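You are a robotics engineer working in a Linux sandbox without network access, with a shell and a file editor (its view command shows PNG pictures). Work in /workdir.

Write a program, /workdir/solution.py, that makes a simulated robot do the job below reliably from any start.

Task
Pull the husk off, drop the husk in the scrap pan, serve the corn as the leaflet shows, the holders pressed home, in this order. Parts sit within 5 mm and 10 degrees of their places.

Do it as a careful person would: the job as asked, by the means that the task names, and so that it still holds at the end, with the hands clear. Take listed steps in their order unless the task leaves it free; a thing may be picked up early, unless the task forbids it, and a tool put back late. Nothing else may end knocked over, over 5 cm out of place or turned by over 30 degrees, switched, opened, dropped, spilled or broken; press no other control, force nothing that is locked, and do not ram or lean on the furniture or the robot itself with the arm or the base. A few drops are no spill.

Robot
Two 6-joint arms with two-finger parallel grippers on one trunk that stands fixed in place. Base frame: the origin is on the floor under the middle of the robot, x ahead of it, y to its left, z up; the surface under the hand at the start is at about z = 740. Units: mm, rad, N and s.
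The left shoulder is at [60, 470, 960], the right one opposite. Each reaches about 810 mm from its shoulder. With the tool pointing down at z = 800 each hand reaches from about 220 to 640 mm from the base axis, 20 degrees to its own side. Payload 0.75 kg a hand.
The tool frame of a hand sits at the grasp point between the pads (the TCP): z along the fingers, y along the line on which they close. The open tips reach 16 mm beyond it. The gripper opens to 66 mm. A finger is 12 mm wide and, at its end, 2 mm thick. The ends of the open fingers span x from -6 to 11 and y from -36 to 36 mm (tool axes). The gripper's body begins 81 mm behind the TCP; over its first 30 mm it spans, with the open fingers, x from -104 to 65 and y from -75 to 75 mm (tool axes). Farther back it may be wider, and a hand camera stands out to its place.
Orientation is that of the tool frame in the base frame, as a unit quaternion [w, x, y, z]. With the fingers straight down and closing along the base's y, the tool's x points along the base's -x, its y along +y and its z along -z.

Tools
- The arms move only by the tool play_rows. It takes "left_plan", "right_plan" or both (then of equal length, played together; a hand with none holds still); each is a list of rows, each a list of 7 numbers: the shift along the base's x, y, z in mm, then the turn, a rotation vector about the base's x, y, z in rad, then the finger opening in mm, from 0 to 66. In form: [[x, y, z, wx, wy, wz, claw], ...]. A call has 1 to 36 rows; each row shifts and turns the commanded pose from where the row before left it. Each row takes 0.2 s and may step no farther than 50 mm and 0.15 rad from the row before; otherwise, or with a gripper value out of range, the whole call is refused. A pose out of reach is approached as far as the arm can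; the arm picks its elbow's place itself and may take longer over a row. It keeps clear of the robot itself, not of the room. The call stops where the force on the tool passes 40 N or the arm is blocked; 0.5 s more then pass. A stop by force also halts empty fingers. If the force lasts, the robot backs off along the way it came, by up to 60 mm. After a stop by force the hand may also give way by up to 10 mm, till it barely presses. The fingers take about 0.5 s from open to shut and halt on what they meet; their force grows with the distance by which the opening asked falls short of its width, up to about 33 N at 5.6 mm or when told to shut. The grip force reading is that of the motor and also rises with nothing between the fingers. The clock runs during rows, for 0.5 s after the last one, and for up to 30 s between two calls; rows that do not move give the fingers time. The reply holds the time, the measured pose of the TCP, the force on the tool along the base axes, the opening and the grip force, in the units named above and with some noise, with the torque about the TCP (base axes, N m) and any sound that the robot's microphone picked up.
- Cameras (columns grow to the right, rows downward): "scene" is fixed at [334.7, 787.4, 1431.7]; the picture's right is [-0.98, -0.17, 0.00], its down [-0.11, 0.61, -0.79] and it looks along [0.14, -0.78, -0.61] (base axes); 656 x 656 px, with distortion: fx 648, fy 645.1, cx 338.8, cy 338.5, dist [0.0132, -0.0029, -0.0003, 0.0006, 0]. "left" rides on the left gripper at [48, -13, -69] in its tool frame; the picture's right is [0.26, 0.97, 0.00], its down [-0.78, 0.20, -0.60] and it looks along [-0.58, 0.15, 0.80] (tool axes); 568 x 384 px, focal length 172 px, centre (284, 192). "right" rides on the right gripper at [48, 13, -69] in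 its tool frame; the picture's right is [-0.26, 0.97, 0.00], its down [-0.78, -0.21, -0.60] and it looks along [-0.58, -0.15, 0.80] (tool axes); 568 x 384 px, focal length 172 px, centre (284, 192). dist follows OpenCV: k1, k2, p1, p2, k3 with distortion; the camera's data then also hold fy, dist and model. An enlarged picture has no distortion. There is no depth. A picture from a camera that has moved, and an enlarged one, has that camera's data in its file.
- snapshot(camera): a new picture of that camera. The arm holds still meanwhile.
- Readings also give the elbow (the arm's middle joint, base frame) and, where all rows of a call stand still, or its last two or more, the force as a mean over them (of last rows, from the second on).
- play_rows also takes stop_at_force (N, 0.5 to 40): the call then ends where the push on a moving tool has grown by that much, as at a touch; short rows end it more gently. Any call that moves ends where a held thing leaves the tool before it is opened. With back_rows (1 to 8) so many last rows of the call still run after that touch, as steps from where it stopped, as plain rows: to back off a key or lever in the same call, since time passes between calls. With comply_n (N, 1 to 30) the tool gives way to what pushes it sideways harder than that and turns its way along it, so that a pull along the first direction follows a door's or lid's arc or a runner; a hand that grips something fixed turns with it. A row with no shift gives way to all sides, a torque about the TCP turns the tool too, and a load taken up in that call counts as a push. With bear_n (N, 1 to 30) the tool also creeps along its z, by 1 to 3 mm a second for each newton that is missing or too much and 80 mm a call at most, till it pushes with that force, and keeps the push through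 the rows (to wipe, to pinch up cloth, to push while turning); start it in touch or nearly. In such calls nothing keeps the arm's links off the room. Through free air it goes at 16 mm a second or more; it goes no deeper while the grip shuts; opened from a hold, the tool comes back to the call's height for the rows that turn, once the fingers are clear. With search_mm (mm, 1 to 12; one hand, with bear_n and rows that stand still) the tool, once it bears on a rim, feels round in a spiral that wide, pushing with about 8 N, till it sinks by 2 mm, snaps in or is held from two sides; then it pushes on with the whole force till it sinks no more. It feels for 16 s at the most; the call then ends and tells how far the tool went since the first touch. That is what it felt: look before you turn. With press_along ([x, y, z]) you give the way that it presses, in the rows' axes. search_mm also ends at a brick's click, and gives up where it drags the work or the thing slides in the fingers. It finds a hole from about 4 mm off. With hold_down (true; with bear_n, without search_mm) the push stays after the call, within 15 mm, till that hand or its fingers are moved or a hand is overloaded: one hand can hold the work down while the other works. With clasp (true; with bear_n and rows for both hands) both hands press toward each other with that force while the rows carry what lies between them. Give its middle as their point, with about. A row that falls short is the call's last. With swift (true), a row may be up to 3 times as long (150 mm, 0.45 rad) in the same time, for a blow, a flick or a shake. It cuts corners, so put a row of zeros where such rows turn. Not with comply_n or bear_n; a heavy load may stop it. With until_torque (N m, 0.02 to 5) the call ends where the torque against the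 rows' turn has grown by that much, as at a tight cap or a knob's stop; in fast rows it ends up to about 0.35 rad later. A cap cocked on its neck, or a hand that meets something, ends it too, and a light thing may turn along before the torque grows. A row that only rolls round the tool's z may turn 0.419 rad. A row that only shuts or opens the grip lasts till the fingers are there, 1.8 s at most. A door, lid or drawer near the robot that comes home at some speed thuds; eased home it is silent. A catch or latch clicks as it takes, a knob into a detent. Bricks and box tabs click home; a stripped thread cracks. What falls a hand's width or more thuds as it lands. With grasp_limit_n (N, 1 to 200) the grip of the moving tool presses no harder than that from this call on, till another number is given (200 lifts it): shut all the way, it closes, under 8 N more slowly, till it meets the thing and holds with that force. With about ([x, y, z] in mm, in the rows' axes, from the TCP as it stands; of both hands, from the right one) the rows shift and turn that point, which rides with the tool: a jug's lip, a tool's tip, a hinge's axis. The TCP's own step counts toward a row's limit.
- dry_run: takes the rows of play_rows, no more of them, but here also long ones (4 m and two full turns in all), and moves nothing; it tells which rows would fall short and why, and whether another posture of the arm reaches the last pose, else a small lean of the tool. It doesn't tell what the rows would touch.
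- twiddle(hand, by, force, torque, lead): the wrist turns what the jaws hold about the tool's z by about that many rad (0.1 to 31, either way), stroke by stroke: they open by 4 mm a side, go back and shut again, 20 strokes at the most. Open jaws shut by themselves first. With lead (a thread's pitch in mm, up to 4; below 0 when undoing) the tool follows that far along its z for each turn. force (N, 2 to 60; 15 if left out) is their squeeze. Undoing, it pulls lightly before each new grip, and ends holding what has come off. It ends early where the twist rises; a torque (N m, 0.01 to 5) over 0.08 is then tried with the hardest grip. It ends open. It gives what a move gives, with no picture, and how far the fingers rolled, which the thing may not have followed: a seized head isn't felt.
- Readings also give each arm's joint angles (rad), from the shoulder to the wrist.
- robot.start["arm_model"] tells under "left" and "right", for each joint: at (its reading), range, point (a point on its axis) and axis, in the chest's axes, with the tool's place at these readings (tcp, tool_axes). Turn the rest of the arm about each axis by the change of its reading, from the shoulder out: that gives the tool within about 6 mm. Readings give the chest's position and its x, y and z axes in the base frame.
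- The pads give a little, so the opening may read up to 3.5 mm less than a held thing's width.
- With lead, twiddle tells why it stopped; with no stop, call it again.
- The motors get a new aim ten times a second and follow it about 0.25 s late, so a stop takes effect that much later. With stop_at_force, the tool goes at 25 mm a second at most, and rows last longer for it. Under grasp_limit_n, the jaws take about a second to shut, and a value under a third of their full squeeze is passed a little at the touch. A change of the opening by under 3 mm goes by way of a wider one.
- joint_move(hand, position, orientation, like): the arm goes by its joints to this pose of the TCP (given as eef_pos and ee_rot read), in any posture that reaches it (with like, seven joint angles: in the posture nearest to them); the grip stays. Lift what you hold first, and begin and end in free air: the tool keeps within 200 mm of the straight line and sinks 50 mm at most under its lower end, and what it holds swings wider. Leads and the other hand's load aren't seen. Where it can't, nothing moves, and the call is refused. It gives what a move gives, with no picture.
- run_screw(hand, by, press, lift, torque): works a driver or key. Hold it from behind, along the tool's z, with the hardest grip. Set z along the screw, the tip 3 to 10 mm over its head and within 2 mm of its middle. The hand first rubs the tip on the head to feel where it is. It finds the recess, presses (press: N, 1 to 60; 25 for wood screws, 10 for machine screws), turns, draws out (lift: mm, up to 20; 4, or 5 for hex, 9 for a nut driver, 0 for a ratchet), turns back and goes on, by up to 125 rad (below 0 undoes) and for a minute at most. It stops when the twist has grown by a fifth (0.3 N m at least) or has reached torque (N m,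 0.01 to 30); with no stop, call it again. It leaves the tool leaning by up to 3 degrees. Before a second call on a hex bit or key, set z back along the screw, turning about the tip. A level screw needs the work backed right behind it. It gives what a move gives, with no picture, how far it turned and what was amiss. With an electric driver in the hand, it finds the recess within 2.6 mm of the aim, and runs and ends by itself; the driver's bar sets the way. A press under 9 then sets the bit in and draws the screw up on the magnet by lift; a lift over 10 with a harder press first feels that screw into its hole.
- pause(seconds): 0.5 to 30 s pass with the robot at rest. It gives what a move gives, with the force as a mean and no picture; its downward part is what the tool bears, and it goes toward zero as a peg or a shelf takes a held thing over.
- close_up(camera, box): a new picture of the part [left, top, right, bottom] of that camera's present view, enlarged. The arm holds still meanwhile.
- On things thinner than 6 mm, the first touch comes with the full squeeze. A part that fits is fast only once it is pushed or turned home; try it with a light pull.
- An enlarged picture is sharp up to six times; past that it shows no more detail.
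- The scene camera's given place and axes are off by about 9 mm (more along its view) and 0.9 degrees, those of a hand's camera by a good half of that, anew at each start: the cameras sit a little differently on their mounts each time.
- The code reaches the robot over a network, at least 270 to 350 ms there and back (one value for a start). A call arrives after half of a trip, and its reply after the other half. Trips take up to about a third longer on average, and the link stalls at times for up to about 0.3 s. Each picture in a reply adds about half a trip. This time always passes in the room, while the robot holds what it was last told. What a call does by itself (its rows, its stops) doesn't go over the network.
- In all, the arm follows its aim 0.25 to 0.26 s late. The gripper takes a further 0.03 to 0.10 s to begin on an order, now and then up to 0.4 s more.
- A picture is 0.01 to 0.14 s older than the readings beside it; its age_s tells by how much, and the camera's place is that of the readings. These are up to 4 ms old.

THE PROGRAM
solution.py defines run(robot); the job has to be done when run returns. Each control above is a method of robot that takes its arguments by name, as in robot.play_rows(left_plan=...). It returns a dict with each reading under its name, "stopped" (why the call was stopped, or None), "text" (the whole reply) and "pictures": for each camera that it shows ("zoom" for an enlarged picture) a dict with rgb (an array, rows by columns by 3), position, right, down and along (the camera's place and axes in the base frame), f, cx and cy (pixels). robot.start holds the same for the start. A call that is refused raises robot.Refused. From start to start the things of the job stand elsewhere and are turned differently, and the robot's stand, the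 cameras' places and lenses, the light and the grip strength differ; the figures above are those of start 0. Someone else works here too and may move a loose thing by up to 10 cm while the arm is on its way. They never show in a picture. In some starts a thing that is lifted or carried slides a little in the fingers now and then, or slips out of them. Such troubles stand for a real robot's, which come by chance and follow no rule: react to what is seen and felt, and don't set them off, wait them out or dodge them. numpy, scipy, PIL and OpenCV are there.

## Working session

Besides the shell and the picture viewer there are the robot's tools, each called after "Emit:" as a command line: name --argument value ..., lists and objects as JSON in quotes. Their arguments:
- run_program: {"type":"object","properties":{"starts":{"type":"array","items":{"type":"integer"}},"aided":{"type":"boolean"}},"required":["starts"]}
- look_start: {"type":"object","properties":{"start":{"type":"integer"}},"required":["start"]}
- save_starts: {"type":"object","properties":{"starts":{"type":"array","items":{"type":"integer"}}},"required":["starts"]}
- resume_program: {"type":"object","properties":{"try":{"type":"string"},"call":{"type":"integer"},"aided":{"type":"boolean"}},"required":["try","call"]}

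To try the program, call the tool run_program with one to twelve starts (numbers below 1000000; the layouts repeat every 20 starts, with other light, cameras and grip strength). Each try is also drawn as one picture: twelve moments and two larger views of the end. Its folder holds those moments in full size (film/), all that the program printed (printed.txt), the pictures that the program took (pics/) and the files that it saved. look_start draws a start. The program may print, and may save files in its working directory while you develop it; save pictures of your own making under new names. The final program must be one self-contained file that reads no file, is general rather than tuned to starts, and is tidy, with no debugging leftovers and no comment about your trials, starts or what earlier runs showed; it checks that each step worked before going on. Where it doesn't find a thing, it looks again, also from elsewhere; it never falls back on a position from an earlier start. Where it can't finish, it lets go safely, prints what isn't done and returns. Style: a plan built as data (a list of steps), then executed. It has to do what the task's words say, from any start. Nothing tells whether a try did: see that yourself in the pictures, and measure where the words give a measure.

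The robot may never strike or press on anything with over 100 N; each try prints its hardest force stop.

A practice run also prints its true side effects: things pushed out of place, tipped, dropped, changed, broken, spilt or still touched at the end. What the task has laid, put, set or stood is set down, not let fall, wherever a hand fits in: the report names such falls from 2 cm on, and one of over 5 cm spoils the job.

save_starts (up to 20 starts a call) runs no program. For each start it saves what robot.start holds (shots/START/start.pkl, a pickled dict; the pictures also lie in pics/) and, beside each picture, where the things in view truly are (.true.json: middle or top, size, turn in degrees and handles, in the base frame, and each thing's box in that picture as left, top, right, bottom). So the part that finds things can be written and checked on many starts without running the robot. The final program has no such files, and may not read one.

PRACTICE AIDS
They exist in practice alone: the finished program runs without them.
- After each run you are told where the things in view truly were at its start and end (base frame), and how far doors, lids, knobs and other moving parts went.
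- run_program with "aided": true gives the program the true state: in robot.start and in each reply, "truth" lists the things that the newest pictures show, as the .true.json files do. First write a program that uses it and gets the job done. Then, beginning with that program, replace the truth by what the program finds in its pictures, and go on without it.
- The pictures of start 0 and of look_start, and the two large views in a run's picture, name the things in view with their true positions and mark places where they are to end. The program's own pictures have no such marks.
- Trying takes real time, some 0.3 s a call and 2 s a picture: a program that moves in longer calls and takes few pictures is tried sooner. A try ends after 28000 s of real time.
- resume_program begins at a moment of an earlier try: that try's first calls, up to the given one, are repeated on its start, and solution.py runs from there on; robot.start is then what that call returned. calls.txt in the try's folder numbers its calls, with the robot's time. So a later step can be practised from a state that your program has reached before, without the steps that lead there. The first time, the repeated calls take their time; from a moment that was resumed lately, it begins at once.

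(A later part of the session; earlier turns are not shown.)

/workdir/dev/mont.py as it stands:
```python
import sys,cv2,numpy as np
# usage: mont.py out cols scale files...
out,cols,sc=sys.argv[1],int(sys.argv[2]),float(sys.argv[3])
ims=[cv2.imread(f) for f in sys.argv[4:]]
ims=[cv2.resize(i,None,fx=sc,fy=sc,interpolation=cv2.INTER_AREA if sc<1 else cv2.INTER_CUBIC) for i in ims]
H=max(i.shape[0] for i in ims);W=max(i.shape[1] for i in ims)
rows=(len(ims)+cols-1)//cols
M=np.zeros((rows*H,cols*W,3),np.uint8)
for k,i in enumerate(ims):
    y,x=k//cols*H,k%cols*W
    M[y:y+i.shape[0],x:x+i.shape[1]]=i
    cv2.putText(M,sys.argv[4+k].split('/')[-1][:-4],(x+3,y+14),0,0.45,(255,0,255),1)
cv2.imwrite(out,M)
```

```bash
cd /workdir; cat src/p_husk.py src/q_serve.py
```

```text
# ---------------------------------------------------------------- the husk

BARE_END, PULL = -55, 135      # where the cob is held, along its axis, and how far the husk is drawn


def husk_grips(place):
    return lying_grips(place, (60, 52), 55)


def end_grips(at):
    """Grips from the side of the husk's mouth."""
    return lambda place: lying_grips(place, (228, 222, 217), at, back=45, up=10)


def bring_within_reach(rig, scene, ear):
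    """The left hand draws the ear along its axis until the right one can get at the bare end, and the husk has room.

    Where no such move will do, it lifts the ear and lays it where one will."""
    left, right = rig.arms

    def workable(place):
        drawn = [aim(left.held, place.shifted(mm * place.R[:, 2] + 2 * UP), -left.pose.R[:, 2]) for mm in (0, 70, PULL)]
        return (scene.squeeze(left, drawn, left.width) < np.inf and
                all(choose_grip(scene, right, ear, end_grips(at), place) for at in (BARE_END, BARE_END + 12)))

    for mm in range(0, 140, 10):
        if workable(ear.pose.shifted(-mm * ear.axis)):
            if mm:
                rig.move(left, left.pose.shifted(-mm * ear.axis), speed=40, free=False)
            ear.pose = left.pose * left.held
            return
    left.bound = False
    put_aside(rig, scene, left, vec(340, 240, 0), lambda place: 0 if place.R[1, 2] > 0.9 else np.inf)
    raise Trouble("the right hand could not reach the bare end of the cob")


def pull_husk(rig, scene):
    left, right = rig.arms
    empty_hand(rig, scene, left)
    ear = find(rig, scene, EAR)[0]
    take(rig, scene, left, ear, husk_grips)
    left.bound = True
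    bring_within_reach(rig, scene, ear)
    take(rig, scene, right, ear, end_grips(BARE_END))
    right.bound = True
    if right.width > GRIPPED[COB][1]:
        raise Trouble("the right hand has caught the husk")
    rig.move(left, left.pose.shifted(PULL * ear.axis + 2 * UP), speed=45, free=False)
    check_hold(left, right)
    drawn = ((left.pose * left.held).p - (right.pose * right.held).p) @ ear.axis
    log("drawn", drawn)
    if drawn < PULL - 18:
        raise Trouble("the husk did not come off")
    left.thing, left.bound = Thing(HUSK, left.pose * left.held), False
    right.thing = Thing(COB, right.pose * right.held)
    rig.move(right, right.pose.shifted(-4 * UP), speed=25, free=False)
    let_go(rig, scene, right, back=45, up=15)


def look_into_pan(rig, scene):
    """Puts the pan's place right, and returns whether the husk lies in it."""
    arm, known = rig.right, scene.pan
    rig.go(arm, viewpoint(arm, known.p + 30 * UP, 90, 20, 0, 300))
    for view in itertools.chain([rig.look(arm)], (view for view, _ in lookouts(rig, known.p))):
        pan = find_pan(view, known.p)
        if pan:
            scene.pan = pan
            log("pan", view.name[:4], pan.p - known.p, round(leaves_in_pan(view, pan), 2))
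            return leaves_in_pan(view, pan) > 0.04
    raise Trouble("the pan was not found")


def drop_husk(rig, scene):
    left, right = rig.arms
    if not right.thing and look_into_pan(rig, scene) and not left.thing:
        scene.lost = [thing for thing in scene.lost if thing.kind is not HUSK]
        scene.things = [thing for thing in scene.things if thing.kind is not HUSK]
        return
    if not left.thing and not right.thing:
        husk = find(rig, scene, HUSK)[0]
        direct = choose_grip(scene, right, husk, end_grips(-10))
        take(rig, scene, *((right, husk, end_grips(-10)) if direct else (left, husk, husk_grips)))
    if left.thing:
        hand_over(rig, scene, left, along(vec(380, 100, 850), level(85 * DEG)), UP, end_grips(-10))

    def in_pan():
        return aim(right.held, along(scene.pan.outer([-62, 0, 44]), scene.pan.R[:, 0]), UP)

    rig.go(right, in_pan().shifted(vec(-140, -40, 190)))
    pan = find_pan(rig.look(right), scene.pan.p)
    log("pan again", pan and pan.p - scene.pan.p)
    if pan and np.linalg.norm(pan.p - scene.pan.p) > 12:
        scene.pan = pan
    rig.go(right, in_pan().shifted(90 * UP))
    check_hold(right)
    rig.move(right, in_pan(), speed=80)
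    husk = let_go(rig, scene, right, up=110)
    mislay(scene, husk)
    if not look_into_pan(rig, scene):
        raise Trouble("the husk is not seen in the pan")
    scene.lost.remove(husk)


# ---------------------------------------------------------------- the server and the cobs

MOST_SHIFT = 41.0       # the server is never slid farther than this from where it was found
LINE_UP = SPIKE + 5     # the gap between collar and cob at which a holder is lined up
PRESS_GRIP = in_hand(70, 17, 6)


def crock_grips(arm, point, spread=40):
    heading = heading_of(point - SHOULDER[arm.side])
    return [grip for angle in (-35, -29, -41)
            for grip in standing_grips(in_hand(angle, 12, 8), heading, spread, 0, 45)]


def tightness(rig, scene, server):
    """How tight the rest of the job would be with the server in this pose."""
    trial = copy.copy(scene)
    trial.server, trial.things, cost = server, [], 0.0
    grooves = [trial.groove(number) for number in range(4)]
    hand = np.vstack([hand_points(LET_GO[HOLDER]), PRESS_GRIP.outer(HOLDER.points)])
    for groove in grooves:
        out = -groove.R[:, 2]
        pose = aim(PRESS_GRIP, along(groove.p + (COB_END + LINE_UP) * out, out), UP)
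        cost += 3 * (np.maximum(ROOM - trial.distances(pose.outer(hand))[2:], 0) ** 2).sum()
    rim = server.outer([(x, y, 5) for x in np.linspace(-PLATE_X, PLATE_X - 15, 12) for y in (-PLATE_Y, PLATE_Y)])
    cost += 5 * (np.maximum(ROOM - trial.distances(rim)[2:], 0) ** 2).sum()
    trial.things, ring = [Thing(COB, groove) for groove in grooves[2:]], trial.ring()
    return cost + min(150, *(choose_setting(trial, arm, CROCK, crock_grips(arm, ring.p), ring)[1] for arm in rig.arms))


def roomier_place(rig, scene):
    """Where to slide the empty server so that the hands have room beside it; None if it may stay."""
    home = scene.server_found
    shifts = sorted((vec(x, y, 0) for x in (0, -12, -24) for y in range(0, 45, 5)), key=np.linalg.norm)
    goal = min((home.shifted(home.R @ shift) for shift in shifts if np.linalg.norm(shift) < MOST_SHIFT),
               key=lambda pose: tightness(rig, scene, pose) + 0.5 * np.linalg.norm(pose.p - home.p))
    gain = tightness(rig, scene, scene.server) - tightness(rig, scene, goal)
    log("slide", home.inner(scene.server.p), home.inner(goal.p), round(gain), round(tightness(rig, scene, goal)))
    return goal if gain > 40 and np.linalg.norm(goal.p - scene.server.p) > 7 else None


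def make_room(rig, scene):
    """Slides the empty server a little, by its lip, if the hands would lack room beside it."""
    arm = rig.left
    for _ in range(4):
        goal = roomier_place(rig, scene)
        if goal is None:
            return
        empty_hand(rig, scene, arm)
        lips = np.array([(x, 88.4, 0) for x in GROOVES])
        lip = lips[np.abs(unit(lips) @ scene.server.inner(goal.p)).argmax()] + (PLATE_Z + 0.5) * UP
        shift = goal.p - scene.server.p

        def on_lip():
            R = tool_axes(heading_of(scene.server.R[:, 0]) + np.pi, 0)
            return Pose(scene.server.outer(lip) - R @ vec(PAD_X, 0, TIP_Z), R)

        arm.claw = 26
        rig.go(arm, on_lip().shifted(60 * UP))
        check_server(rig, scene, arm)
        if np.linalg.norm(goal.p - scene.server.p - shift) > 12:
            continue
        rig.move(arm, on_lip().shifted(12 * UP), speed=60)
        rig.settle(arm, on_lip().shifted(12 * UP))
        rig.move(arm, on_lip().shifted(-2 * UP), speed=30, free=False)
        if 3 < rig.grip(arm, 0) < 11:
            drag(rig, scene, arm, goal.p - scene.server.p)
        rig.grip(arm, 26)
        rig.move(arm, arm.pose.shifted(70 * UP), speed=90, free=False)
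        check_server(rig, scene, arm)


def drag(rig, scene, arm, shift):
    """Drags the server by a shift, and eases the pull off."""
    start = aimed = arm.pose
    step = 0.7 * shift
    for _ in range(8):
        before, aimed = aimed, aimed.shifted(step)
        rig.ease({arm: arm.step(inverse(arm.side, aimed) - inverse(arm.side, before))})
        rest = shift - (arm.pose.p - start.p) * [1, 1, 0]
        log("drag", rest, arm.force)
        if np.linalg.norm(rest) < 3:
            break
        step = rest * min(1.1, 12 / np.linalg.norm(rest))
    scene.move_server(scene.server.shifted(shift - rest))
    rig.move(arm, arm.pose, free=False)


def cob_grips(place):
    return lying_grips(place, (62, 55, 48, 242, 235, 228), 0, depth=8.5)


def check_laid(rig, scene, arm, cob, number, leeway):
    """Looks whether a cob lies in its groove, no farther than the leeway from the middle."""
    check_server(rig, scene, arm)
    cob.placed = False
    if not see(rig, scene, arm, cob):
        mislay(scene, cob)
        return False
    ends = scene.groove(number).inner(cob.pose.outer([(0, 0, -COB_END), (0, 0, COB_END)]))
    log("cob off", ends[:, 0], ends[:, 2].mean())
    cob.placed = np.abs(ends[:, 0]).max() < 6 and abs(ends[:, 2].mean()) < leeway
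    return cob.placed


def next_cobs(rig, scene, number):
    """The cobs that may go into a groove, the handiest first. One that lies astray on the server must be next."""
    cobs, groove = find(rig, scene, COB), scene.groove(number).p
    if any(thing.kind is COB for thing in scene.lost):
        raise Trouble("a cob is missing")
    astray = [cob for cob in cobs if server_height(*scene.server.inner(cob.pose.p)[:2]) > 0]
    if astray:
        return [min(astray, key=lambda cob: np.linalg.norm(cob.pose.p - groove))]
    return sorted(cobs, key=lambda cob: np.linalg.norm(cob.pose.p - groove + 100 * scene.server.R[:, 0]))


def lay_cob(rig, scene, number):
    for arm in rig.arms:
        if arm.thing and arm.thing.kind is not COB:
            empty_hand(rig, scene, arm)
    if not rig.left.thing and not rig.right.thing:
        take(rig, scene, *first_in_reach(scene, rig.arms, next_cobs(rig, scene, number), cob_grips), cob_grips)
    arm = rig.left if rig.left.thing else rig.right
    way = np.sign(arm.held.R[0, 2]) * INWARD[arm.side]

    def place():
        return along(scene.groove(number).p, way * scene.server.R[:, 1])

    grips = [Grip(arm.held, wrist) for wrist in banked(place(), (0, 8, -8, 16, -16))]
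    grip, _ = choose_setting(scene, arm, COB, grips, place())
    if grip is None:
        empty_hand(rig, scene, arm)
        raise Trouble(f"the {arm.side} hand cannot reach groove {number + 1}")
    carry(rig, scene, arm, grip.pose(place()).shifted(28 * UP))
    expected = scene.server
    see_held(rig, arm, check_server(rig, scene, arm))
    if not number and np.linalg.norm(scene.server.p - expected.p) > 15 and roomier_place(rig, scene):
        raise Setback("the server has been moved to where the hands lack room")
    set_down(rig, arm, grip.wrist, place())
    cob = let_go(rig, scene, arm, up=65)
    cob.pose = place()
    if not check_laid(rig, scene, arm, cob, number, 4.2):
        raise Trouble("the cob does not lie in the middle of its groove")
    scene.served.append(cob)


# ---------------------------------------------------------------- the crock

def fetch_crock(rig, scene, arm, held):
    """Gets the crock into this hand, to be held so. If it is out of its reach, the other hand brings it nearer."""
    other = rig.other(arm)

    def grips(place):
        return standing_grips(held, heading_of(place.p - SHOULDER[arm.side]), 40, 0, 45)

    if not other.thing:
        if not any(thing.kind is CROCK for thing in scene.things + scene.lost):
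            scene.lost.append(Thing(CROCK, scene.tray.shifted(-100 * scene.tray.R[:, 1])))
        crock = find(rig, scene, CROCK)[0]
        if not choose_grip(scene, arm, crock, grips):
            take(rig, scene, other, crock, lambda place: crock_grips(other, place.p, 30))
    if other.thing:
        put_aside(rig, scene, other, vec(300, -100 * INWARD[arm.side], 0),
                  lambda place: choose_setting(scene, arm, CROCK, grips(place), place)[1])
    take(rig, scene, arm, find(rig, scene, CROCK)[0], grips)


def set_crock(rig, scene):
    ring = scene.ring()
    settings = {arm: choose_setting(scene, arm, CROCK, crock_grips(arm, ring.p), ring) for arm in rig.arms}
    arm = min(rig.arms, key=lambda arm: settings[arm][1] + 25 * (arm is rig.left))
    grip = settings[arm][0]
    log("crock by", arm.side, [round(s[1]) if s[0] else None for s in settings.values()])
    if grip is None:
        raise Trouble("neither hand reaches the ring")
    if not arm.thing:
        fetch_crock(rig, scene, arm, grip.held)
    carry(rig, scene, arm, aim(arm.held, ring, grip.wrist).shifted(66 * UP + 50 * grip.wrist))
    check_server(rig, scene, arm)
    for shift in ((0, 0), (0, 0), (2, 0), (-2, 0), (0, 2), (0, -2), (0, 0)):
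        rig.move(arm, aim(arm.held, scene.ring(), grip.wrist).shifted(42 * UP), speed=45, free=False)
        see_server(rig, scene, rig.look(arm))
        see_held(rig, arm)
        if set_down(rig, arm, grip.wrist, scene.ring().shifted(vec(*shift, 0))) < 4.8:
            break
    crock = let_go(rig, scene, arm, up=50)
    crock.pose = scene.ring()
    check_server(rig, scene, arm)
    if not see(rig, scene, arm, crock):
        mislay(scene, crock)
        raise Trouble("the crock is not seen in the ring")
    log("crock off", crock.pose.p - scene.ring().p)
    if np.linalg.norm(crock.pose.p - scene.ring().p) > 3.5:
        raise Trouble("the crock does not sit in the ring")
    crock.placed = True
```

```bash
cd /workdir; cat src/r_holders.py src/y_plan.py dev/dbg.py
```

```text
# ---------------------------------------------------------------- the holders

GIVE = vec(10, 4.8, 4.3, 20, 10.5, 25) / 1000      # rad by which the joints yield to 1 N m
RISES = (0, 1.5, -1.5, 0, 3, -3, 0.8, -0.8, 4.5)   # heights at which a spike is tried, from the likeliest one
TEST_DEPTH = 5.0                                   # how far a spike is sent to find out whether it goes in


def top_grips(scene):
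    return lambda place: standing_grips(in_hand(-37, 37, 10.5), heading_of(scene.block.R[:, 1]), 20, 0, 35)


def side_grips(place):
    return [grip for angle in (68, 65) for grip in standing_grips(in_hand(angle, 21, 7), -35 * DEG, 30, 10, 30, 5)]


def floor_grips(place):
    return lying_grips(place, (70, 62, 78), 17, depth=9.5, up=45)


def draw_holder(rig, scene, grips, far):
    """The right hand draws a holder out of the block: from the leftmost row, the far or the near one."""
    def turn_of(holder):
        x, y, _ = scene.block.inner(holder.pose.p)
        return -y - (0.2 if far else -0.2) * x

    holders = sorted((holder for holder in scene.loose(HOLDER) if holder.upright), key=turn_of)
    take(rig, scene, *first_in_reach(scene, [rig.right], holders, grips), grips, top_grips(scene))
    rig.move(rig.right, rig.right.pose.shifted(35 * UP), speed=50, free=False)
    check_hold(rig.right)


def fetch_holder(rig, scene, arm):
    """Gets a holder into a hand, crosswise. The left one is passed those from the block by the right one."""
    right = rig.right
    if not (right.thing and stands_in_hand(right)):
        for holder in find(rig, scene, HOLDER):
            if not holder.upright and choose_grip(scene, arm, holder, floor_grips):
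                return take(rig, scene, arm, holder, floor_grips)
        if arm is right:
            return draw_holder(rig, scene, side_grips, far=False)
        empty_hand(rig, scene, right)
        draw_holder(rig, scene, top_grips(scene), far=True)
    hand_over(rig, scene, right, along(vec(370, 120, 860), vec(0, -np.sin(16 * DEG), np.cos(16 * DEG))), vec(0, -1, 0),
              lambda place: [Grip(in_hand(70, 14, 10.5), unit(np.cross(place.R[:, 2], [1, 0, 0])), back=35)])


class End:
    """One end of a cob, and the hand that presses a holder into it.

    Gaps are those between the collar and the end face as it was first seen."""

    def __init__(self, arm, cob):
        self.arm, self.cob = arm, cob
        self.out = -INWARD[arm.side] * np.sign(cob.axis[1]) * unit(cob.axis * [1, 1, 0])
        self.hole = vec(*cob.pose.p[:2], TABLE + COB_AXIS_Z) + COB_END * self.out
        self.wrist, self.lift = UP, np.zeros(3)      # the side on which the wrist is; how far over the hole it aims
        self.moved = None                            # how far the face has gone outward since it was first seen
        self.picture = self.pictured = None          # the end before the spike touched it, and how far it had moved
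        self.force = 0.0

    def pose(self, gap, shift=0):
        return aim(self.arm.held, along(self.hole + gap * self.out + shift, self.out), self.wrist)

    @property
    def gap(self):
        return ((self.arm.pose * self.arm.held).p - self.hole) @ self.out

    @property
    def aside(self):
        """How far the collar is off the hole's axis."""
        return (self.arm.pose * self.arm.held).p - self.hole - self.gap * self.out

    @property
    def entered(self):
        return self.arm.side in self.cob.holders

    def choose_wrist(self, rig, scene):
        """Leans the hand so that it has room. A holder that sits too badly for that is laid down to be taken anew."""
        def squeeze(wrist):
            self.wrist = wrist
            return scene.squeeze(self.arm, [self.pose(LINE_UP), self.pose(4)], self.arm.width, scene.served)

        self.wrist = roomiest(banked(along(self.hole, self.out), (0, 6, -6, 12, -12, 18, -18)), squeeze)
        if self.wrist is None:
            empty_hand(rig, scene, self.arm)
            raise Trouble(f"the {self.arm.side} hand has no room beside the cob")

    def come_near(self, rig, scene):
        arm = self.arm
        self.choose_wrist(rig, scene)
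        rig.go(arm, self.pose(LINE_UP + 3, 32 * UP), alone=False)
        check_hold(arm)
        see_held(rig, arm)
        self.choose_wrist(rig, scene)
        log("wrist", self.wrist * 57, arm.held.p)
        rig.move(arm, self.pose(LINE_UP + 4, 32 * UP), self.pose(LINE_UP + 2), speed=50)
        check_hold(arm)

    def take_hold(self, rig, scene):
        """Grips the holder that already sticks in this end."""
        take(rig, scene, self.arm, self.cob.holders[self.arm.side],
             lambda place: [Grip(PRESS_GRIP, wrist, up=50) for wrist in banked(place, (0, 6, -6, 12, -12))])
        self.arm.bound, self.moved, self.wrist = True, 0.0, -self.arm.pose.R[:, 2]
        self.hole = (self.arm.pose * self.arm.held).p - self.gap * self.out

    def see_hole(self, rig):
        """Looks at the holder and the hole in one picture, from farther back if the hole does not show."""
        arm, guess = self.arm, self.hole + (self.moved or 0) * self.out
        face = along(guess, self.out).outer(turned_part((0, 24)))
        for _ in range(3):
            arm.thing.pose = arm.pose * arm.held
            view = rig.look_closely(arm, np.vstack([arm.thing.surroundings(), face]))
            see_held(rig, arm, view)
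            ray = find_hole(view, guess, self.out)
            if ray is not None:
                hole = view.pose.p + ray * (guess[2] - view.pose.p[2]) / ray[2]
                log("hole", arm.side, view.name[:4], hole - guess)
                self.moved = 0.0 if self.moved is None else (hole - self.hole) @ self.out
                self.hole = hole - self.moved * self.out
                return
            rig.move(arm, arm.pose.shifted(3 * self.out + 4 * UP), speed=25)
        raise Trouble(f"the {arm.side} hand does not see the hole in the cob")

    def push(self, gap, force):
        """The command that takes the collar to this gap along the hole's axis, against a force if that isn't None."""
        arm = self.arm
        command = arm.steer(self.pose(gap, self.lift), self.out * (force is not None))
        harder, self.force = (force or 0) - self.force, force or 0
        return command + GIVE * joint_torques(arm.side, arm.aim, -harder * self.out, self.hole)

    def depth(self, rig):
        """How deep the spike is in the cob."""
        shift = cob_shift(self.picture, rig.look(self.arm), self.hole + self.pictured * self.out, self.out)
        self.moved = self.moved if shift is None else self.pictured + shift
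        return SPIKE - self.gap + self.moved

    def note_entry(self):
        """From now on the hand keeps to where the spike has gone in, and bears the cob rather than leans on it."""
        self.cob.holders[self.arm.side] = self.arm.thing
        self.arm.thing.placed = self.arm.bound = True
        self.arm.rise += 0.6 * (self.lift[2] - self.arm.rise)
        self.lift = (self.lift + self.aside) / 2 + 0.7 * UP


def push(rig, gaps, force=None):
    rig.ease({end.arm: end.push(gap, force) for end, gap in gaps.items()})
    log("push", force and round(force), *[f"{g:.1f}:{e.gap:.1f}{e.aside[[0, 2]].round(1)}F{e.arm.force[1]}" for e, g in gaps.items()])
    check_hold(*rig.arms)


def line_up(rig, ends, rise):
    """Glides the spikes to just before their holes, and this much above them."""
    for end in ends:
        end.see_hole(rig)
        end.lift, end.force = (end.arm.rise + rise) * UP, 0.0
    for ahead in (5.2, 3.7, 2.6, 1.8):
        push(rig, {end: end.moved + SPIKE + ahead for end in ends})
    for _ in range(3):
        astray = [end for end in ends if np.linalg.norm(np.cross(end.arm.error, end.out)) > 0.7]
        if astray:
            push(rig, {end: end.moved + SPIKE + 1.5 for end in astray})
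    for end in ends:
        end.picture, end.pictured = rig.look(end.arm), end.moved


def try_spikes(rig, ends):
    """Sends spikes that are lined up against their holes, and a little farther if it isn't clear that they go in."""
    for depth, force in ((0, 0), (2, 1), (TEST_DEPTH, 2)):
        push(rig, {end: end.moved + SPIKE - depth for end in ends}, force)
    depths = {end: end.depth(rig) for end in ends}
    log("depth", [(end.arm.side, round(d, 1)) for end, d in depths.items()])
    unsure = [end for end in ends if 1.2 < depths[end] < 3.3]
    if unsure:
        push(rig, {end: end.pictured + SPIKE - TEST_DEPTH - 2.5 * (end in unsure) for end in ends}, 3)
        depths = {end: end.depth(rig) for end in ends}
        log("depth", [(end.arm.side, round(d, 1)) for end, d in depths.items()])
    for end in ends:
        if depths[end] >= 3.3:
            end.note_entry()


def enter(rig, ends):
    """Gets both spikes into their holes; a spike that misses is tried at another height."""
    for rise in RISES:
        outside = [end for end in ends if not end.entered]
        if not outside:
            return
        line_up(rig, outside, rise)
        try_spikes(rig, outside)
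        missed = [end for end in ends if not end.entered]
        if len(missed) == 1 and len(outside) == 2:
            # The spike that is in goes deeper and backs the cob; the other one stops the cob where it lay.
            for shift, force in ((3, 4), (TEST_DEPTH, 4), (TEST_DEPTH, 0)):
                push(rig, {end: SPIKE - TEST_DEPTH + (-shift if end.entered else shift) for end in ends}, force)
        for end in missed:
            end.moved = end.gap - SPIKE + (TEST_DEPTH / 2 if len(outside) == 1 else 0)
        if missed:
            rig.follow({end.arm: end.arm.line(end.pose(end.moved + LINE_UP + 2)) for end in missed}, 25, free=False)
    if not all(end.entered for end in ends):
        raise Trouble("a spike does not go into its hole")


def press_home(rig, ends, centring):
    """Presses both holders in against each other, and brings the cob to the middle of its groove meanwhile."""
    left, right = ends
    firsts = np.maximum([end.gap - end.moved for end in ends], 0)
    snaps, force, lead = rig.snaps + max(1, np.sum(firsts > 1.5)), 2.0, (left.moved - right.moved) / 2

    def press(gap):
        nonlocal lead
        gaps = np.minimum(gap, firsts)
        push(rig, {left: gaps[0] + lead, right: gaps[1] - lead}, force)
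        lead = np.clip(lead + 0.5 * (centring - (left.gap - gaps[0] - right.gap + gaps[1]) / 2), -9, 9)
        return (left.gap + right.gap - gaps.sum()) / 2

    for gap in (11, 8, 5, 2, *[0] * 10):
        behind = press(gap)
        if force >= 30 or rig.snaps >= snaps:
            break
        force = min(force + np.clip(1.2 * behind, 3 * (gap == 0), 5), 30)
    left.cob.presses += 1 + (rig.snaps >= snaps)
    for force in (0.5 * force, 0, 0):
        press(0)


def holders_home(rig, scene, number):
    """Looks from above how a cob and its holders lie. Returns whether all three are where they belong."""
    arm, cob = rig.left, scene.served[number]
    rig.go(arm, viewpoint(arm, cob.pose.p - 15 * scene.server.R[:, 1], 90, 20, 0, 225))
    stuck, cob.holders, cob.doubted = list(cob.holders.values()), {}, False
    mislay(scene, *stuck)
    laid = check_laid(rig, scene, arm, cob, number, 9 if stuck else 5.5)
    for end in [End(hand, cob) for hand in rig.arms if stuck and cob in scene.things]:
        holder = Thing(HOLDER, along(end.hole, end.out))
        view = rig.look_closely(arm, holder.surroundings())
        fit = fit_stuck(view, holder.pose)
        log("collar", view.name[:4], round(fit.quality, 2), scene.groove(number).inner(fit.pose.p))
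        if fit.quality > 0.35 and stuck:
            scene.lost.remove(stuck.pop())
            holder.pose, holder.placed, cob.holders[end.arm.side] = fit.pose, True, holder
            scene.things += [holder] * bool(laid)
    if not laid:
        scene.served.pop()
        cob.doubted = bool(cob.holders)
        raise Setback("the cob has left its place")
    collars = [scene.groove(number).inner(holder.pose.p)[2] for holder in cob.holders.values()]
    play = min(2.5 * cob.presses, 5)
    return len(collars) == 2 and np.ptp(collars) < 2 * COB_END + play and abs(np.mean(collars)) < 3.8


def fit_holders(rig, scene, number):
    cob = scene.served[number]
    if cob.doubted and holders_home(rig, scene, number):
        return
    ends = [End(arm, cob) for arm in rig.arms]
    for end in ends:
        if end.entered:
            empty_hand(rig, scene, end.arm)
    for end in ends:
        if not end.entered and not end.arm.thing:
            fetch_holder(rig, scene, end.arm)
    cob.doubted = True
    for end in sorted(ends, key=lambda end: end.entered):
        (end.take_hold if end.entered else end.come_near)(rig, scene)
    enter(rig, ends)
    press_home(rig, ends, -scene.server.inner(cob.pose.p)[1])
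    for end in ends:
        let_go(rig, scene, end.arm, up=55)
    cob.pose = scene.groove(number)
    if not holders_home(rig, scene, number):
        raise Trouble("the holders are not home, or the cob is not in the middle")


# ---------------------------------------------------------------- the plan

def get_ready(rig, scene):
    for arm in rig.arms:
        rig.sync(arm, inverse(arm.side, PARKED[arm.side]))
    scene.server = scene.server_found = calibrate(rig)


def clear_hands(rig, scene):
    for arm in rig.arms:
        rig.park(arm)


PLAN = [("measure the arms against the server", get_ready),
        ("find the pan and the holders", survey_right),
        ("find the cobs", survey_left),
        ("pull the husk off", pull_husk),
        ("drop the husk in the scrap pan", drop_husk),
        ("make room round the server", make_room),
        *[step for number in range(4) for step in
          ((f"lay cob {number + 1} in its groove", lay_cob, number),
           (f"press the holders of cob {number + 1} home", fit_holders, number))],
        ("set the butter crock in the ring", set_crock),
        ("take the hands clear", clear_hands)]
TRIES = 8      # for each step


def recover(rig, scene):
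    """Takes stock after a step has failed: notes what has slipped, lets go of what is fast, and lifts the hands."""
    rig.note(rig.robot.pause(seconds=0.5))
    for arm in rig.arms:
        if slipped(arm):
            thing, arm.thing, arm.bound = arm.thing, None, False
            if thing is not rig.other(arm).thing:
                thing.pose = arm.pose * arm.held
                scene.lost.append(thing)
            rig.grip(arm, LET_GO[thing.kind])
    for arm in rig.arms:
        if arm.bound:
            let_go(rig, scene, arm, up=55)
        elif not arm.thing and arm.claw < 20:
            rig.grip(arm, 26)
        if arm.lowest(arm.pose) < SAFE_Z - 10:
            rig.move(arm, arm.raised(arm.pose), speed=90, free=False)


def attempt(action, *arguments):
    """Carries an action out, and returns what went wrong, if anything."""
    rig = arguments[0]
    try:
        action(*arguments)
    except (Trouble, rig.robot.Refused) as trouble:
        log(traceback.format_exc())
        return trouble
    return None


def run(robot):
    rig, scene = Rig(robot), Scene()
    failures, index = [0] * len(PLAN), 0
    while index < len(PLAN) and failures[index] < TRIES:
        name, action, *arguments = PLAN[index]
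        trouble = attempt(action, rig, scene, *arguments)
        if trouble is None:
            index += 1
            continue
        print(f"Trouble at '{name}': {trouble}")
        failures[index] += 1
        index -= isinstance(trouble, Setback)
        attempt(recover, rig, scene)
    if index < len(PLAN):
        for arm in rig.arms:
            attempt(empty_hand, rig, scene, arm)
        attempt(clear_hands, rig, scene)
        print("Not done: " + "; ".join(name for name, *_ in PLAN[index:-1]))
    else:
        print("Done.")


# ---- development harness
import pickle, time, traceback, inspect
np.set_printoptions(precision=1, suppress=True, linewidth=250)
G = {}
def stamp(): return f"[{G['rig'].reply['clock'] if 'rig' in G and hasattr(G['rig'],'reply') else 0:.0f}s #{G.get('calls',0)}]"
def log(*a): open('log.txt', 'a').write(' '.join(map(str, (stamp(),) + a)).replace('np.float64', '').replace('np.float32', '') + '\n')
def say(*a): log(*a); print(stamp(), *a)
class Tap:
    def __init__(s, r): s.r = r; s.start = r.start; s.Refused = r.Refused; G['truth'] = r.start.get('truth')
    def __getattr__(s, n):
        def f(**k):
            out = getattr(s.r, n)(**k); G['calls'] = G.get('calls', 0) + 1
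            if out.get('truth'): G['truth'] = out['truth']
            if out.get('stopped'): log('STOPPED', n, out['stopped'])
            t = out.get('text', '')
            for line in t.splitlines():
                if any(w in line.lower() for w in ('heard', 'short')): log('TEXT', line[:200])
            return out
        return f
_look = Rig.look
def look(rig, arm=None, box=None, tag=None):
    v = _look(rig, arm, box); n = G['pic'] = G.get('pic', 0) + 1
    tag = tag or [f.function for f in inspect.stack()[1:5] if f.function not in ('look_closely', 'lookouts')][0]
    name = f"v{n:03d}_{arm.side if arm else 'scene'}_{tag}"
    cv2.imwrite(name + '.png', v.rgb[:, :, ::-1]); sc = G['scene']
    d = dict(f=v.f, centre=v.centre, p=v.pose.p, R=v.pose.R, truth=G.get('truth'), side=arm and arm.side, call=G.get('calls'),
             arms={a.side: dict(reading=a.reading, offset=a.offset, mp=a.mount.p, mR=a.mount.R, width=a.width, gains=a.gains, kind=a.thing and a.thing.kind.name, held=a.thing and (a.held.p, a.held.R)) for a in rig.arms},
             server=sc.server and (sc.server.p, sc.server.R), things=[(t.kind.name, t.pose.p, t.pose.R, t.placed) for t in sc.things])
    pickle.dump(d, open(name + '.pkl', 'wb')); v.name = name
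    return v
Rig.look = look
_play = Rig.play
def play(rig, commands, hold=0):
    pre = {a: (a.command.copy(), a.reading.copy()) for a in commands}
    try: _play(rig, commands, hold)
    finally:
        with open('moves.pkl', 'ab') as f:
            for a, qs in commands.items(): pickle.dump(dict(side=a.side, c0=pre[a][0], r0=pre[a][1], cs=qs, r1=a.reading.copy(), way=a.way.copy(), offset=a.offset, bound=a.bound, thing=a.thing and a.thing.kind.name, by=[x.function for x in inspect.stack()[1:4]], call=G.get('calls'), force=a.force), f)
Rig.play = play
KINDS = {k.name: k for k in (HOLDER, COB, HUSK, CROCK, EAR)}
def freeze(o, memo):
    if isinstance(o, Kind): return ('K', o.name)
    if isinstance(o, (Pose, Thing, Scene, Arm)):
        if id(o) not in memo: memo[id(o)] = None; memo[id(o)] = (type(o).__name__, {k: freeze(v, memo) for k, v in vars(o).items() if k != 'lens'})
        return ('O', id(o))
    if isinstance(o, list): return ('L', [freeze(x, memo) for x in o])
    if isinstance(o, dict): return ('D', {k: freeze(x, memo) for k, x in o.items()})
    return ('V', o)
def thaw(f, memo, made):
    if f[0] == 'K': return KINDS[f[1]]
    if f[0] == 'L': return [thaw(x, memo, made) for x in f[1]]
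    if f[0] == 'V': return f[1]
    if f[0] == 'D': return {k: thaw(x, memo, made) for k, x in f[1].items()}
    if f[1] not in made:
        c, d = memo[f[1]]; c = globals()[c]; made[f[1]] = o = c.__new__(c); vars(o).update({k: thaw(v, memo, made) for k, v in d.items()})
    return made[f[1]]
def mark(rig, scene, i):
    memo = {}; top = freeze([scene, rig.left, rig.right], memo); pickle.dump((top, memo, i, G.get('pic', 0)), open(f"state{G.get('calls', 0)}.pkl", 'wb'))
def find_state(robot):
    import glob, re; best_ = []
    for lg in glob.glob('/workdir/runs/*/log.txt'):
        for t, c in re.findall(r'\[(\d+)s #(\d+)\] =====', open(lg).read()):
            f = lg[:-7] + f'state{c}.pkl'
            if abs(int(t) - robot.start['clock']) > 5: continue
            try: memo = pickle.load(open(f, 'rb'))[1]
            except Exception: continue
            ps = [memo[d['read_pose'][1]][1]['p'][1] for c_, d in memo.values() if c_ == 'Arm']
            best_.append((round(max(np.abs(p - robot.start[s + '_eef_pos']).max() for p, s in zip(ps, ('left', 'right'))), 3), -int(f.split('/')[-2][:3]), f))
    d, _, f = min(best_); print('from', f, d); return f.split('/')[-2], int(f.split('state')[-1][:-4])
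def open_job(robot):
    tap = Tap(robot); first = 0
    if robot.start['clock'] > 0:
        RESUME = find_state(robot); top, memo, first, G['pic'] = pickle.load(open(f'/workdir/runs/{RESUME[0]}/state{RESUME[1]}.pkl', 'rb')); scene, L, R = thaw(top, memo, {}); G['calls'] = RESUME[1]
        rig = Rig.__new__(Rig); rig.robot, rig.left, rig.right, rig.arms, rig.snaps, rig.reply = tap, L, R, (L, R), 0, robot.start
        old = pickle.load(open('/workdir/shots/0/start.pkl', 'rb'))
        for a in rig.arms: a.lens = View(old['pictures'][a.side]); vars(a).setdefault("gains", np.ones(3))
        for k, v in vars(Scene()).items(): vars(scene).setdefault(k, v)
    else:
        rig, scene = Rig(tap), Scene()
    G['rig'], G['scene'] = rig, scene
    return rig, scene, first
```

```bash
cd /workdir; cat dev/lg.sh; dev/lg.sh 027 "set the butter" 64 65 | cut -c1-170 | head -120; cat dev/lib.py
```

```text
#!/bin/bash
# lg.sh run pattern starts...
r=$1; p=$2; shift; shift
for s in "$@"; do echo "--- $s"; sed -n "/$p/,\$p" /workdir/runs/${r}_start$s/log.txt | grep -v "File\|\^\^\|~~\|^    \|^$\|Traceback\|^<run" | cut -c1-170; done
--- 64
[880s #491] ===== set the butter crock in the ring
[880s #491] crock by right [0, 4]
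[885s #493] search crock v107 [(0.8), (0.15), (0.18), (0.08), (0.1), (0.05), (0.06), (0.05), (0.12), (0.29)]
[885s #494] confirm crock 0.77 [ 361.9 -386.1  770.7] [-0. -0.  1.]
[898s #497] see crock v109 [(0.74)] [-1.6 -1.8  0.3]
[909s #503] shut right crock 42.7 [1.8 0.2 0.4]
[917s #506] server v110 0.61 55 [-1.1  0.7  0.9  0.  -0.   0. ]
[921s #508] server v111 0.62 20 [-2.4  0.1  0.2 -0.  -0.   0. ]
[921s #509] held crock v112 0.76 [ 0.4  0.9 -1.5] 35.0
[935s #517] hover [ 0.9  0.4 -1.3]
[936s #518] set down 7 [ 2.3  3.4 11.8] [-2.  -2.2 -0.6]
[938s #520] server v113 0.58 23 [ 1.7  0.8  1.1  0.  -0.  -0.6]
[938s #521] held crock v114 0.8 [ 0.1 -0.  -0.2] 35.0
[952s #529] hover [-0.4  0.6 -1.3]
[955s #531] set down 4.5 [1. 1. 7.] [-3.8 -3.2  1.2]
[957s #533] server v115 0.59 15 [-1.2 -0.9  0.6  0.  -0.   0.4]
[957s #534] held crock v116 0.8 [-1.4 -0.   2. ] 35.0
[965s #538] hover [-0.  -0.  -0.5]
[967s #539] set down 7 [0.3 0.3 8.9] [-1.1 -0.9  0.3]
[969s #541] server v117 0.56 13 [-1.3 -0.8  0.5  0.  -0.   0.4]
[969s #542] held crock v118 0.78 [-0.  0.  0.] 35.0
[983s #550] hover [ 0.6  0.5 -1.8]
[986s #552] set down 4.5 [1.6 2.  8.8] [-5.2 -6.5  1.8]
[988s #554] server v119 0.58 19 [-0.7  2.   0.6  0.  -0.  -0.8]
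[988s #555] held crock v120 0.81 [-0.1  0.   0.1] 35.0
[1002s #563] hover [ 0.7 -0.7 -0.9]
[1003s #564] set down 7 [0.2 0.8 8.7] [-0.1 -0.1  0.5]
[1006s #566] server v121 0.64 23 [-0.6  2.1 -0.3  0.  -0.  -0.5]
[1006s #567] held crock v122 0.81 [ 0. -0. -0.] 35.0
[1013s #571] hover [ 0.1 -0.2  0.2]
[1015s #572] set down 7 [ 0.6  0.6 10. ] [ 1.  -0.5  0.7]
[1017s #574] server v123 0.57 19 [-0.  -1.2  0.5  0.  -0.  -0. ]
[1017s #575] held crock v124 0.78 [-0.  0.  0.] 35.0
[1031s #583] hover [ 0.7 -0.5  2.4]
[1036s #586] set down 2 [2.  1.  5.3] [-5.7 -6.   0.3]
[1039s #589] server v125 0.51 33 [ 0.1 -0.1  0.3  0.  -0.   0.3]
[1039s #590] see crock v126 [(0.81)] [2.6 1.6 0.2]
[1039s #590] crock off [2.7 0.9 0.2]
[1039s #590] ===== take the hands clear
[1052s #592] done
--- 65
[915s #525] ===== set the butter crock in the ring
[915s #525] crock by left [0, None]
[920s #527] search crock v111 [(0.32), (0.11), (0.71), (0.31), (0.19), (0.16), (0.18), (0.06), (0.23), (0.08)]
[920s #528] confirm crock 0.74 [ 376.6 -373.8  770.4] [0. 0. 1.]
[926s #530] see crock v113 [(0.65)] [-0.9 -1.2  0.3]
[936s #536] shut right crock 42.9 [-1.5  0.1  0.8]
[936s #536] aside [ 398. -104.  758.] [0. 0. 1.]
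[956s #546] hover [15.4 -2.2  3.2]
[958s #547] set down 7 [15.9 -2.4 12. ] [ -0.4 -12.6  16.5]
[975s #553] see crock v114 [(0.04), (0.64), (0.06)] [-27.8  -6.6   0.4]
[988s #556] see crock v115 [(0.7)] [2.3 0.1 0.5]
[992s #558] shut left crock 42.5 [ 1.1 -1.2  0.9]
[1004s #561] server v116 0.49 37 [-1.   0.4  0.7 -0.  -0.1 -0.1]
[1007s #563] server v117 0.59 16 [-1.6 -2.   0.  -0.  -0.  -0.4]
[1007s #564] held crock v118 0.76 [-0.2 -1.4 -1.8] 35.0
[1021s #572] hover [ 1.7  0.8 -0.4]
[1022s #573] set down 7 [0.6 0.2 8.3] [-1.1  1.1  2.7]
[1024s #575] server v119 0.85 14 [ 0.1  0.  -0.  -0.   0.  -0. ]
[1024s #576] held crock v120 0.78 [0. 0. 0.] 35.0
[1034s #581] hover [-0.4 -0.1 -0.3]
[1035s #582] set down 7 [-0.3  0.1  8.2] [-5.   5.8  2.8]
[1037s #584] server v121 0.73 18 [ 0.6 -2.9 -0.   0.   0.  -0.3]
[1037s #585] held crock v122 0.8 [ 0. -0.  0.] 35.0
[1051s #593] hover [-0.6  1.  -1. ]
[1052s #594] set down 7 [-0.   0.6  8.5] [-5.7  5.7  2.7]
[1054s #596] server v123 0.62 13 [ 0.  0.  0. -0. -0. -0.]
[1054s #597] held crock v124 0.78 [0. 0. 0.] 35.0
[1068s #605] hover [1.1 0.1 0.3]
[1070s #606] set down 7 [ 1.3 -0.7  8.9] [-0.4  1.5  1. ]
[1072s #608] server v125 0.73 12 [-0.2 -0.   0.   0.  -0.   0. ]
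[1072s #609] held crock v126 0.78 [ 0.  0. -0.] 35.0
[1081s #614] hover [ 0.1 -0.2  0.3]
[1084s #616] set down 4.5 [ 1.8 -2.1  8.3] [-3.8  3.8  1.6]
[1086s #618] server v127 0.77 15 [ 0.1  0.  -0.  -0.   0.  -0.3]
[1086s #619] held crock v128 0.79 [ 0. -0.  0.] 35.0
[1100s #627] hover [-0.6 -0.5 -1.2]
[1102s #628] set down 7 [-0.6 -0.5  8.3] [-5.1  4.2  3.2]
[1104s #630] server v129 0.77 13 [ 0.2  0.   0.1  0.  -0.   0. ]
[1104s #631] held crock v130 0.79 [-0.  0.  0.] 35.0
[1117s #639] hover [ 0.6  1.4 -1.1]
[1119s #640] set down 7 [ 1.4 -0.6  9.3] [ 1.4 -1.  -1.2]
[1122s #643] server v131 0.5 33 [-0.6  2.9  0.2  0.   0.   0.4]
[1122s #644] see crock v132 [(0.48), (0.3), (0.27)] [-1.7  6.3  0.1]
[1122s #644] crock off [-1.   2.5  0.1]
[1122s #644] ===== take the hands clear
[1134s #646] done
import pickle,glob,time,json,sys
exec(''.join(open(f).read() for f in sorted(glob.glob('/workdir/src/[a-y]_*.py'))))
def log(*a):
    if VERB: print(*a)
VERB=True
np.set_printoptions(precision=2,suppress=True,linewidth=200)
def start(st): return pickle.load(open(f'/workdir/shots/{st}/start.pkl','rb'))
def things(st): return json.load(open(f'/workdir/shots/{st}/pics/000_scene.true.json'))['things']
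class FakeArm: pass
def loadv(f):
    """view saved by the harness"""
    f=f.replace('.png','').replace('.pkl',''); d=pickle.load(open(f+'.pkl','rb')); R=d['R']
    v=View(dict(rgb=cv2.imread(f+'.png')[:,:,::-1],f=d['f'],cx=d['centre'][0],cy=d['centre'][1],position=d['p'],right=R[:,0],down=R[:,1],along=R[:,2]))
    v.arms={}
    for side,a in d['arms'].items():
        arm=Arm.__new__(Arm); arm.side=side; arm.reading=a['reading']; arm.offset=a['offset']; arm.mount=Pose(a['mp'],a['mR']); arm.width=a['width']; arm.thing=None; arm.held=a.get('held') and Pose(*a['held']); v.arms[side]=arm
    if d['side']: v.arm=v.arms[d['side']]; v.reading=v.arm.reading; v.width=v.arm.width
    v.truth=d['truth']; v.server=d['server'] and Pose(*d['server']); v.name=f; v.d=d
    return v
def rectify(v,P,ur,vr,s):
    u=np.arange(ur[0],ur[1],1/s); w=np.arange(vr[1],vr[0],-1/s); U,V=np.meshgrid(u,w)
    im=v.sample(v.rgb,v.project(P.outer(np.stack([U,V,0*U],-1)))).copy()
    for a in range(int(np.ceil(ur[0]/10)*10),int(ur[1]),10):
        x=int((a-ur[0])*s); cv2.line(im,(x,0),(x,8),(255,0,0),1)
        if a%20==0: cv2.putText(im,str(a),(x-10,20),0,.35,(255,0,0),1)
    for a in range(int(np.ceil(vr[0]/10)*10),int(vr[1]),10):
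        y=int((vr[1]-a)*s); cv2.line(im,(0,y),(8,y),(255,0,0),1); cv2.putText(im,str(a),(10,y+4),0,.35,(255,0,0),1)
    return im
def save(im,f='/workdir/dev/m1.png'): cv2.imwrite(f,im[:,:,::-1])
def g1(p): return sorted(glob.glob('/workdir/runs/'+p))
def draw(v,fit,im=None,s=1):
    im=cv2.resize(v.rgb,None,fx=s,fy=s,interpolation=cv2.INTER_CUBIC) if im is None else im
    if fit is not None and fit.score>0:
        for p,g in zip(fit.at,fit.good): cv2.circle(im,(int(p[0]*s),int(p[1]*s)),1,(255,0,255) if g else (255,0,0),-1)
    return im
def label(im,t): cv2.putText(im,str(t),(3,12),0,.42,(255,0,255),1); return im
def grid(ims,c):
    ims=list(ims); ims+=[0*ims[0]]*(-len(ims)%c); return np.vstack([np.hstack(ims[i:i+c]) for i in range(0,len(ims),c)])
import os
def gains_of(run,side):
    f=f'{run}/gains_{side}.npy'
    if not os.path.exists(f):
        vs=[loadv(g) for g in sorted(glob.glob(run+f'/v*_{side}_calibrate.png'))]
        if not vs: return np.ones(3)
        gs=[]
        for v in vs:
            fit=seek_server(v)
            if fit: gs.append(white_balance([v],fit.server))
        np.save(f,np.median(gs,0))
    return np.load(f)
def loadb(f):
    v=loadv(f)
    if v.arm:
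        g=v.d['arms'][v.arm.side].get('gains')
        v.balance(gains_of(os.path.dirname(f),v.arm.side) if g is None else g)
        k=v.d['arms'][v.arm.side].get('kind')
        if k: v.cargo=(v.arm.pose*v.arm.held).outer({k.name:k for k in (HOLDER,COB,HUSK,CROCK,EAR)}[k].points)
    return v
_src=open('/workdir/dev/dbg.py').read(); KINDS={k.name:k for k in (HOLDER,COB,HUSK,CROCK,EAR)}
exec(_src[_src.index('def thaw'):_src.index('def mark')])
def state(run,call=None):
    fs=sorted(glob.glob(f'/workdir/runs/{run}/state*.pkl'),key=lambda f:int(f.split('state')[-1][:-4]))
    top,memo,i,_=pickle.load(open(fs[-1] if call is None else f'/workdir/runs/{run}/state{call}.pkl','rb')); scene,L,R=thaw(top,memo,{})
    rig=Rig.__new__(Rig); rig.left,rig.right,rig.arms=L,R,(L,R); return rig,scene
```

```bash
cd /workdir; ls runs/027_start65 | grep png | tail -22; python3 dev/mont.py dev/m1.png 3 0.9 runs/027_start65/v116*.png runs/027_start65/v117*.png runs/027_start65/v118*.png runs/027_start64/v110*.png runs/027_start64/v111*.png runs/027_start64/v112*.png runs/027_start65/v131*.png runs/027_start65/v132*.png runs/027_start64/v126*.png
```

```text
v111_right_search.png
v112_right_confirm.png
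v113_right_see.png
v114_left_see.png
v115_left_see.png
v116_left_check_server.png
v117_left_set_crock.png
v118_left_see_held.png
v119_left_set_crock.png
v120_left_see_held.png
v121_left_set_crock.png
v122_left_see_held.png
v123_left_set_crock.png
v124_left_see_held.png
v125_left_set_crock.png
v126_left_see_held.png
v127_left_set_crock.png
v128_left_see_held.png
v129_left_set_crock.png
v130_left_see_held.png
v131_left_check_server.png
v132_left_see.png
```

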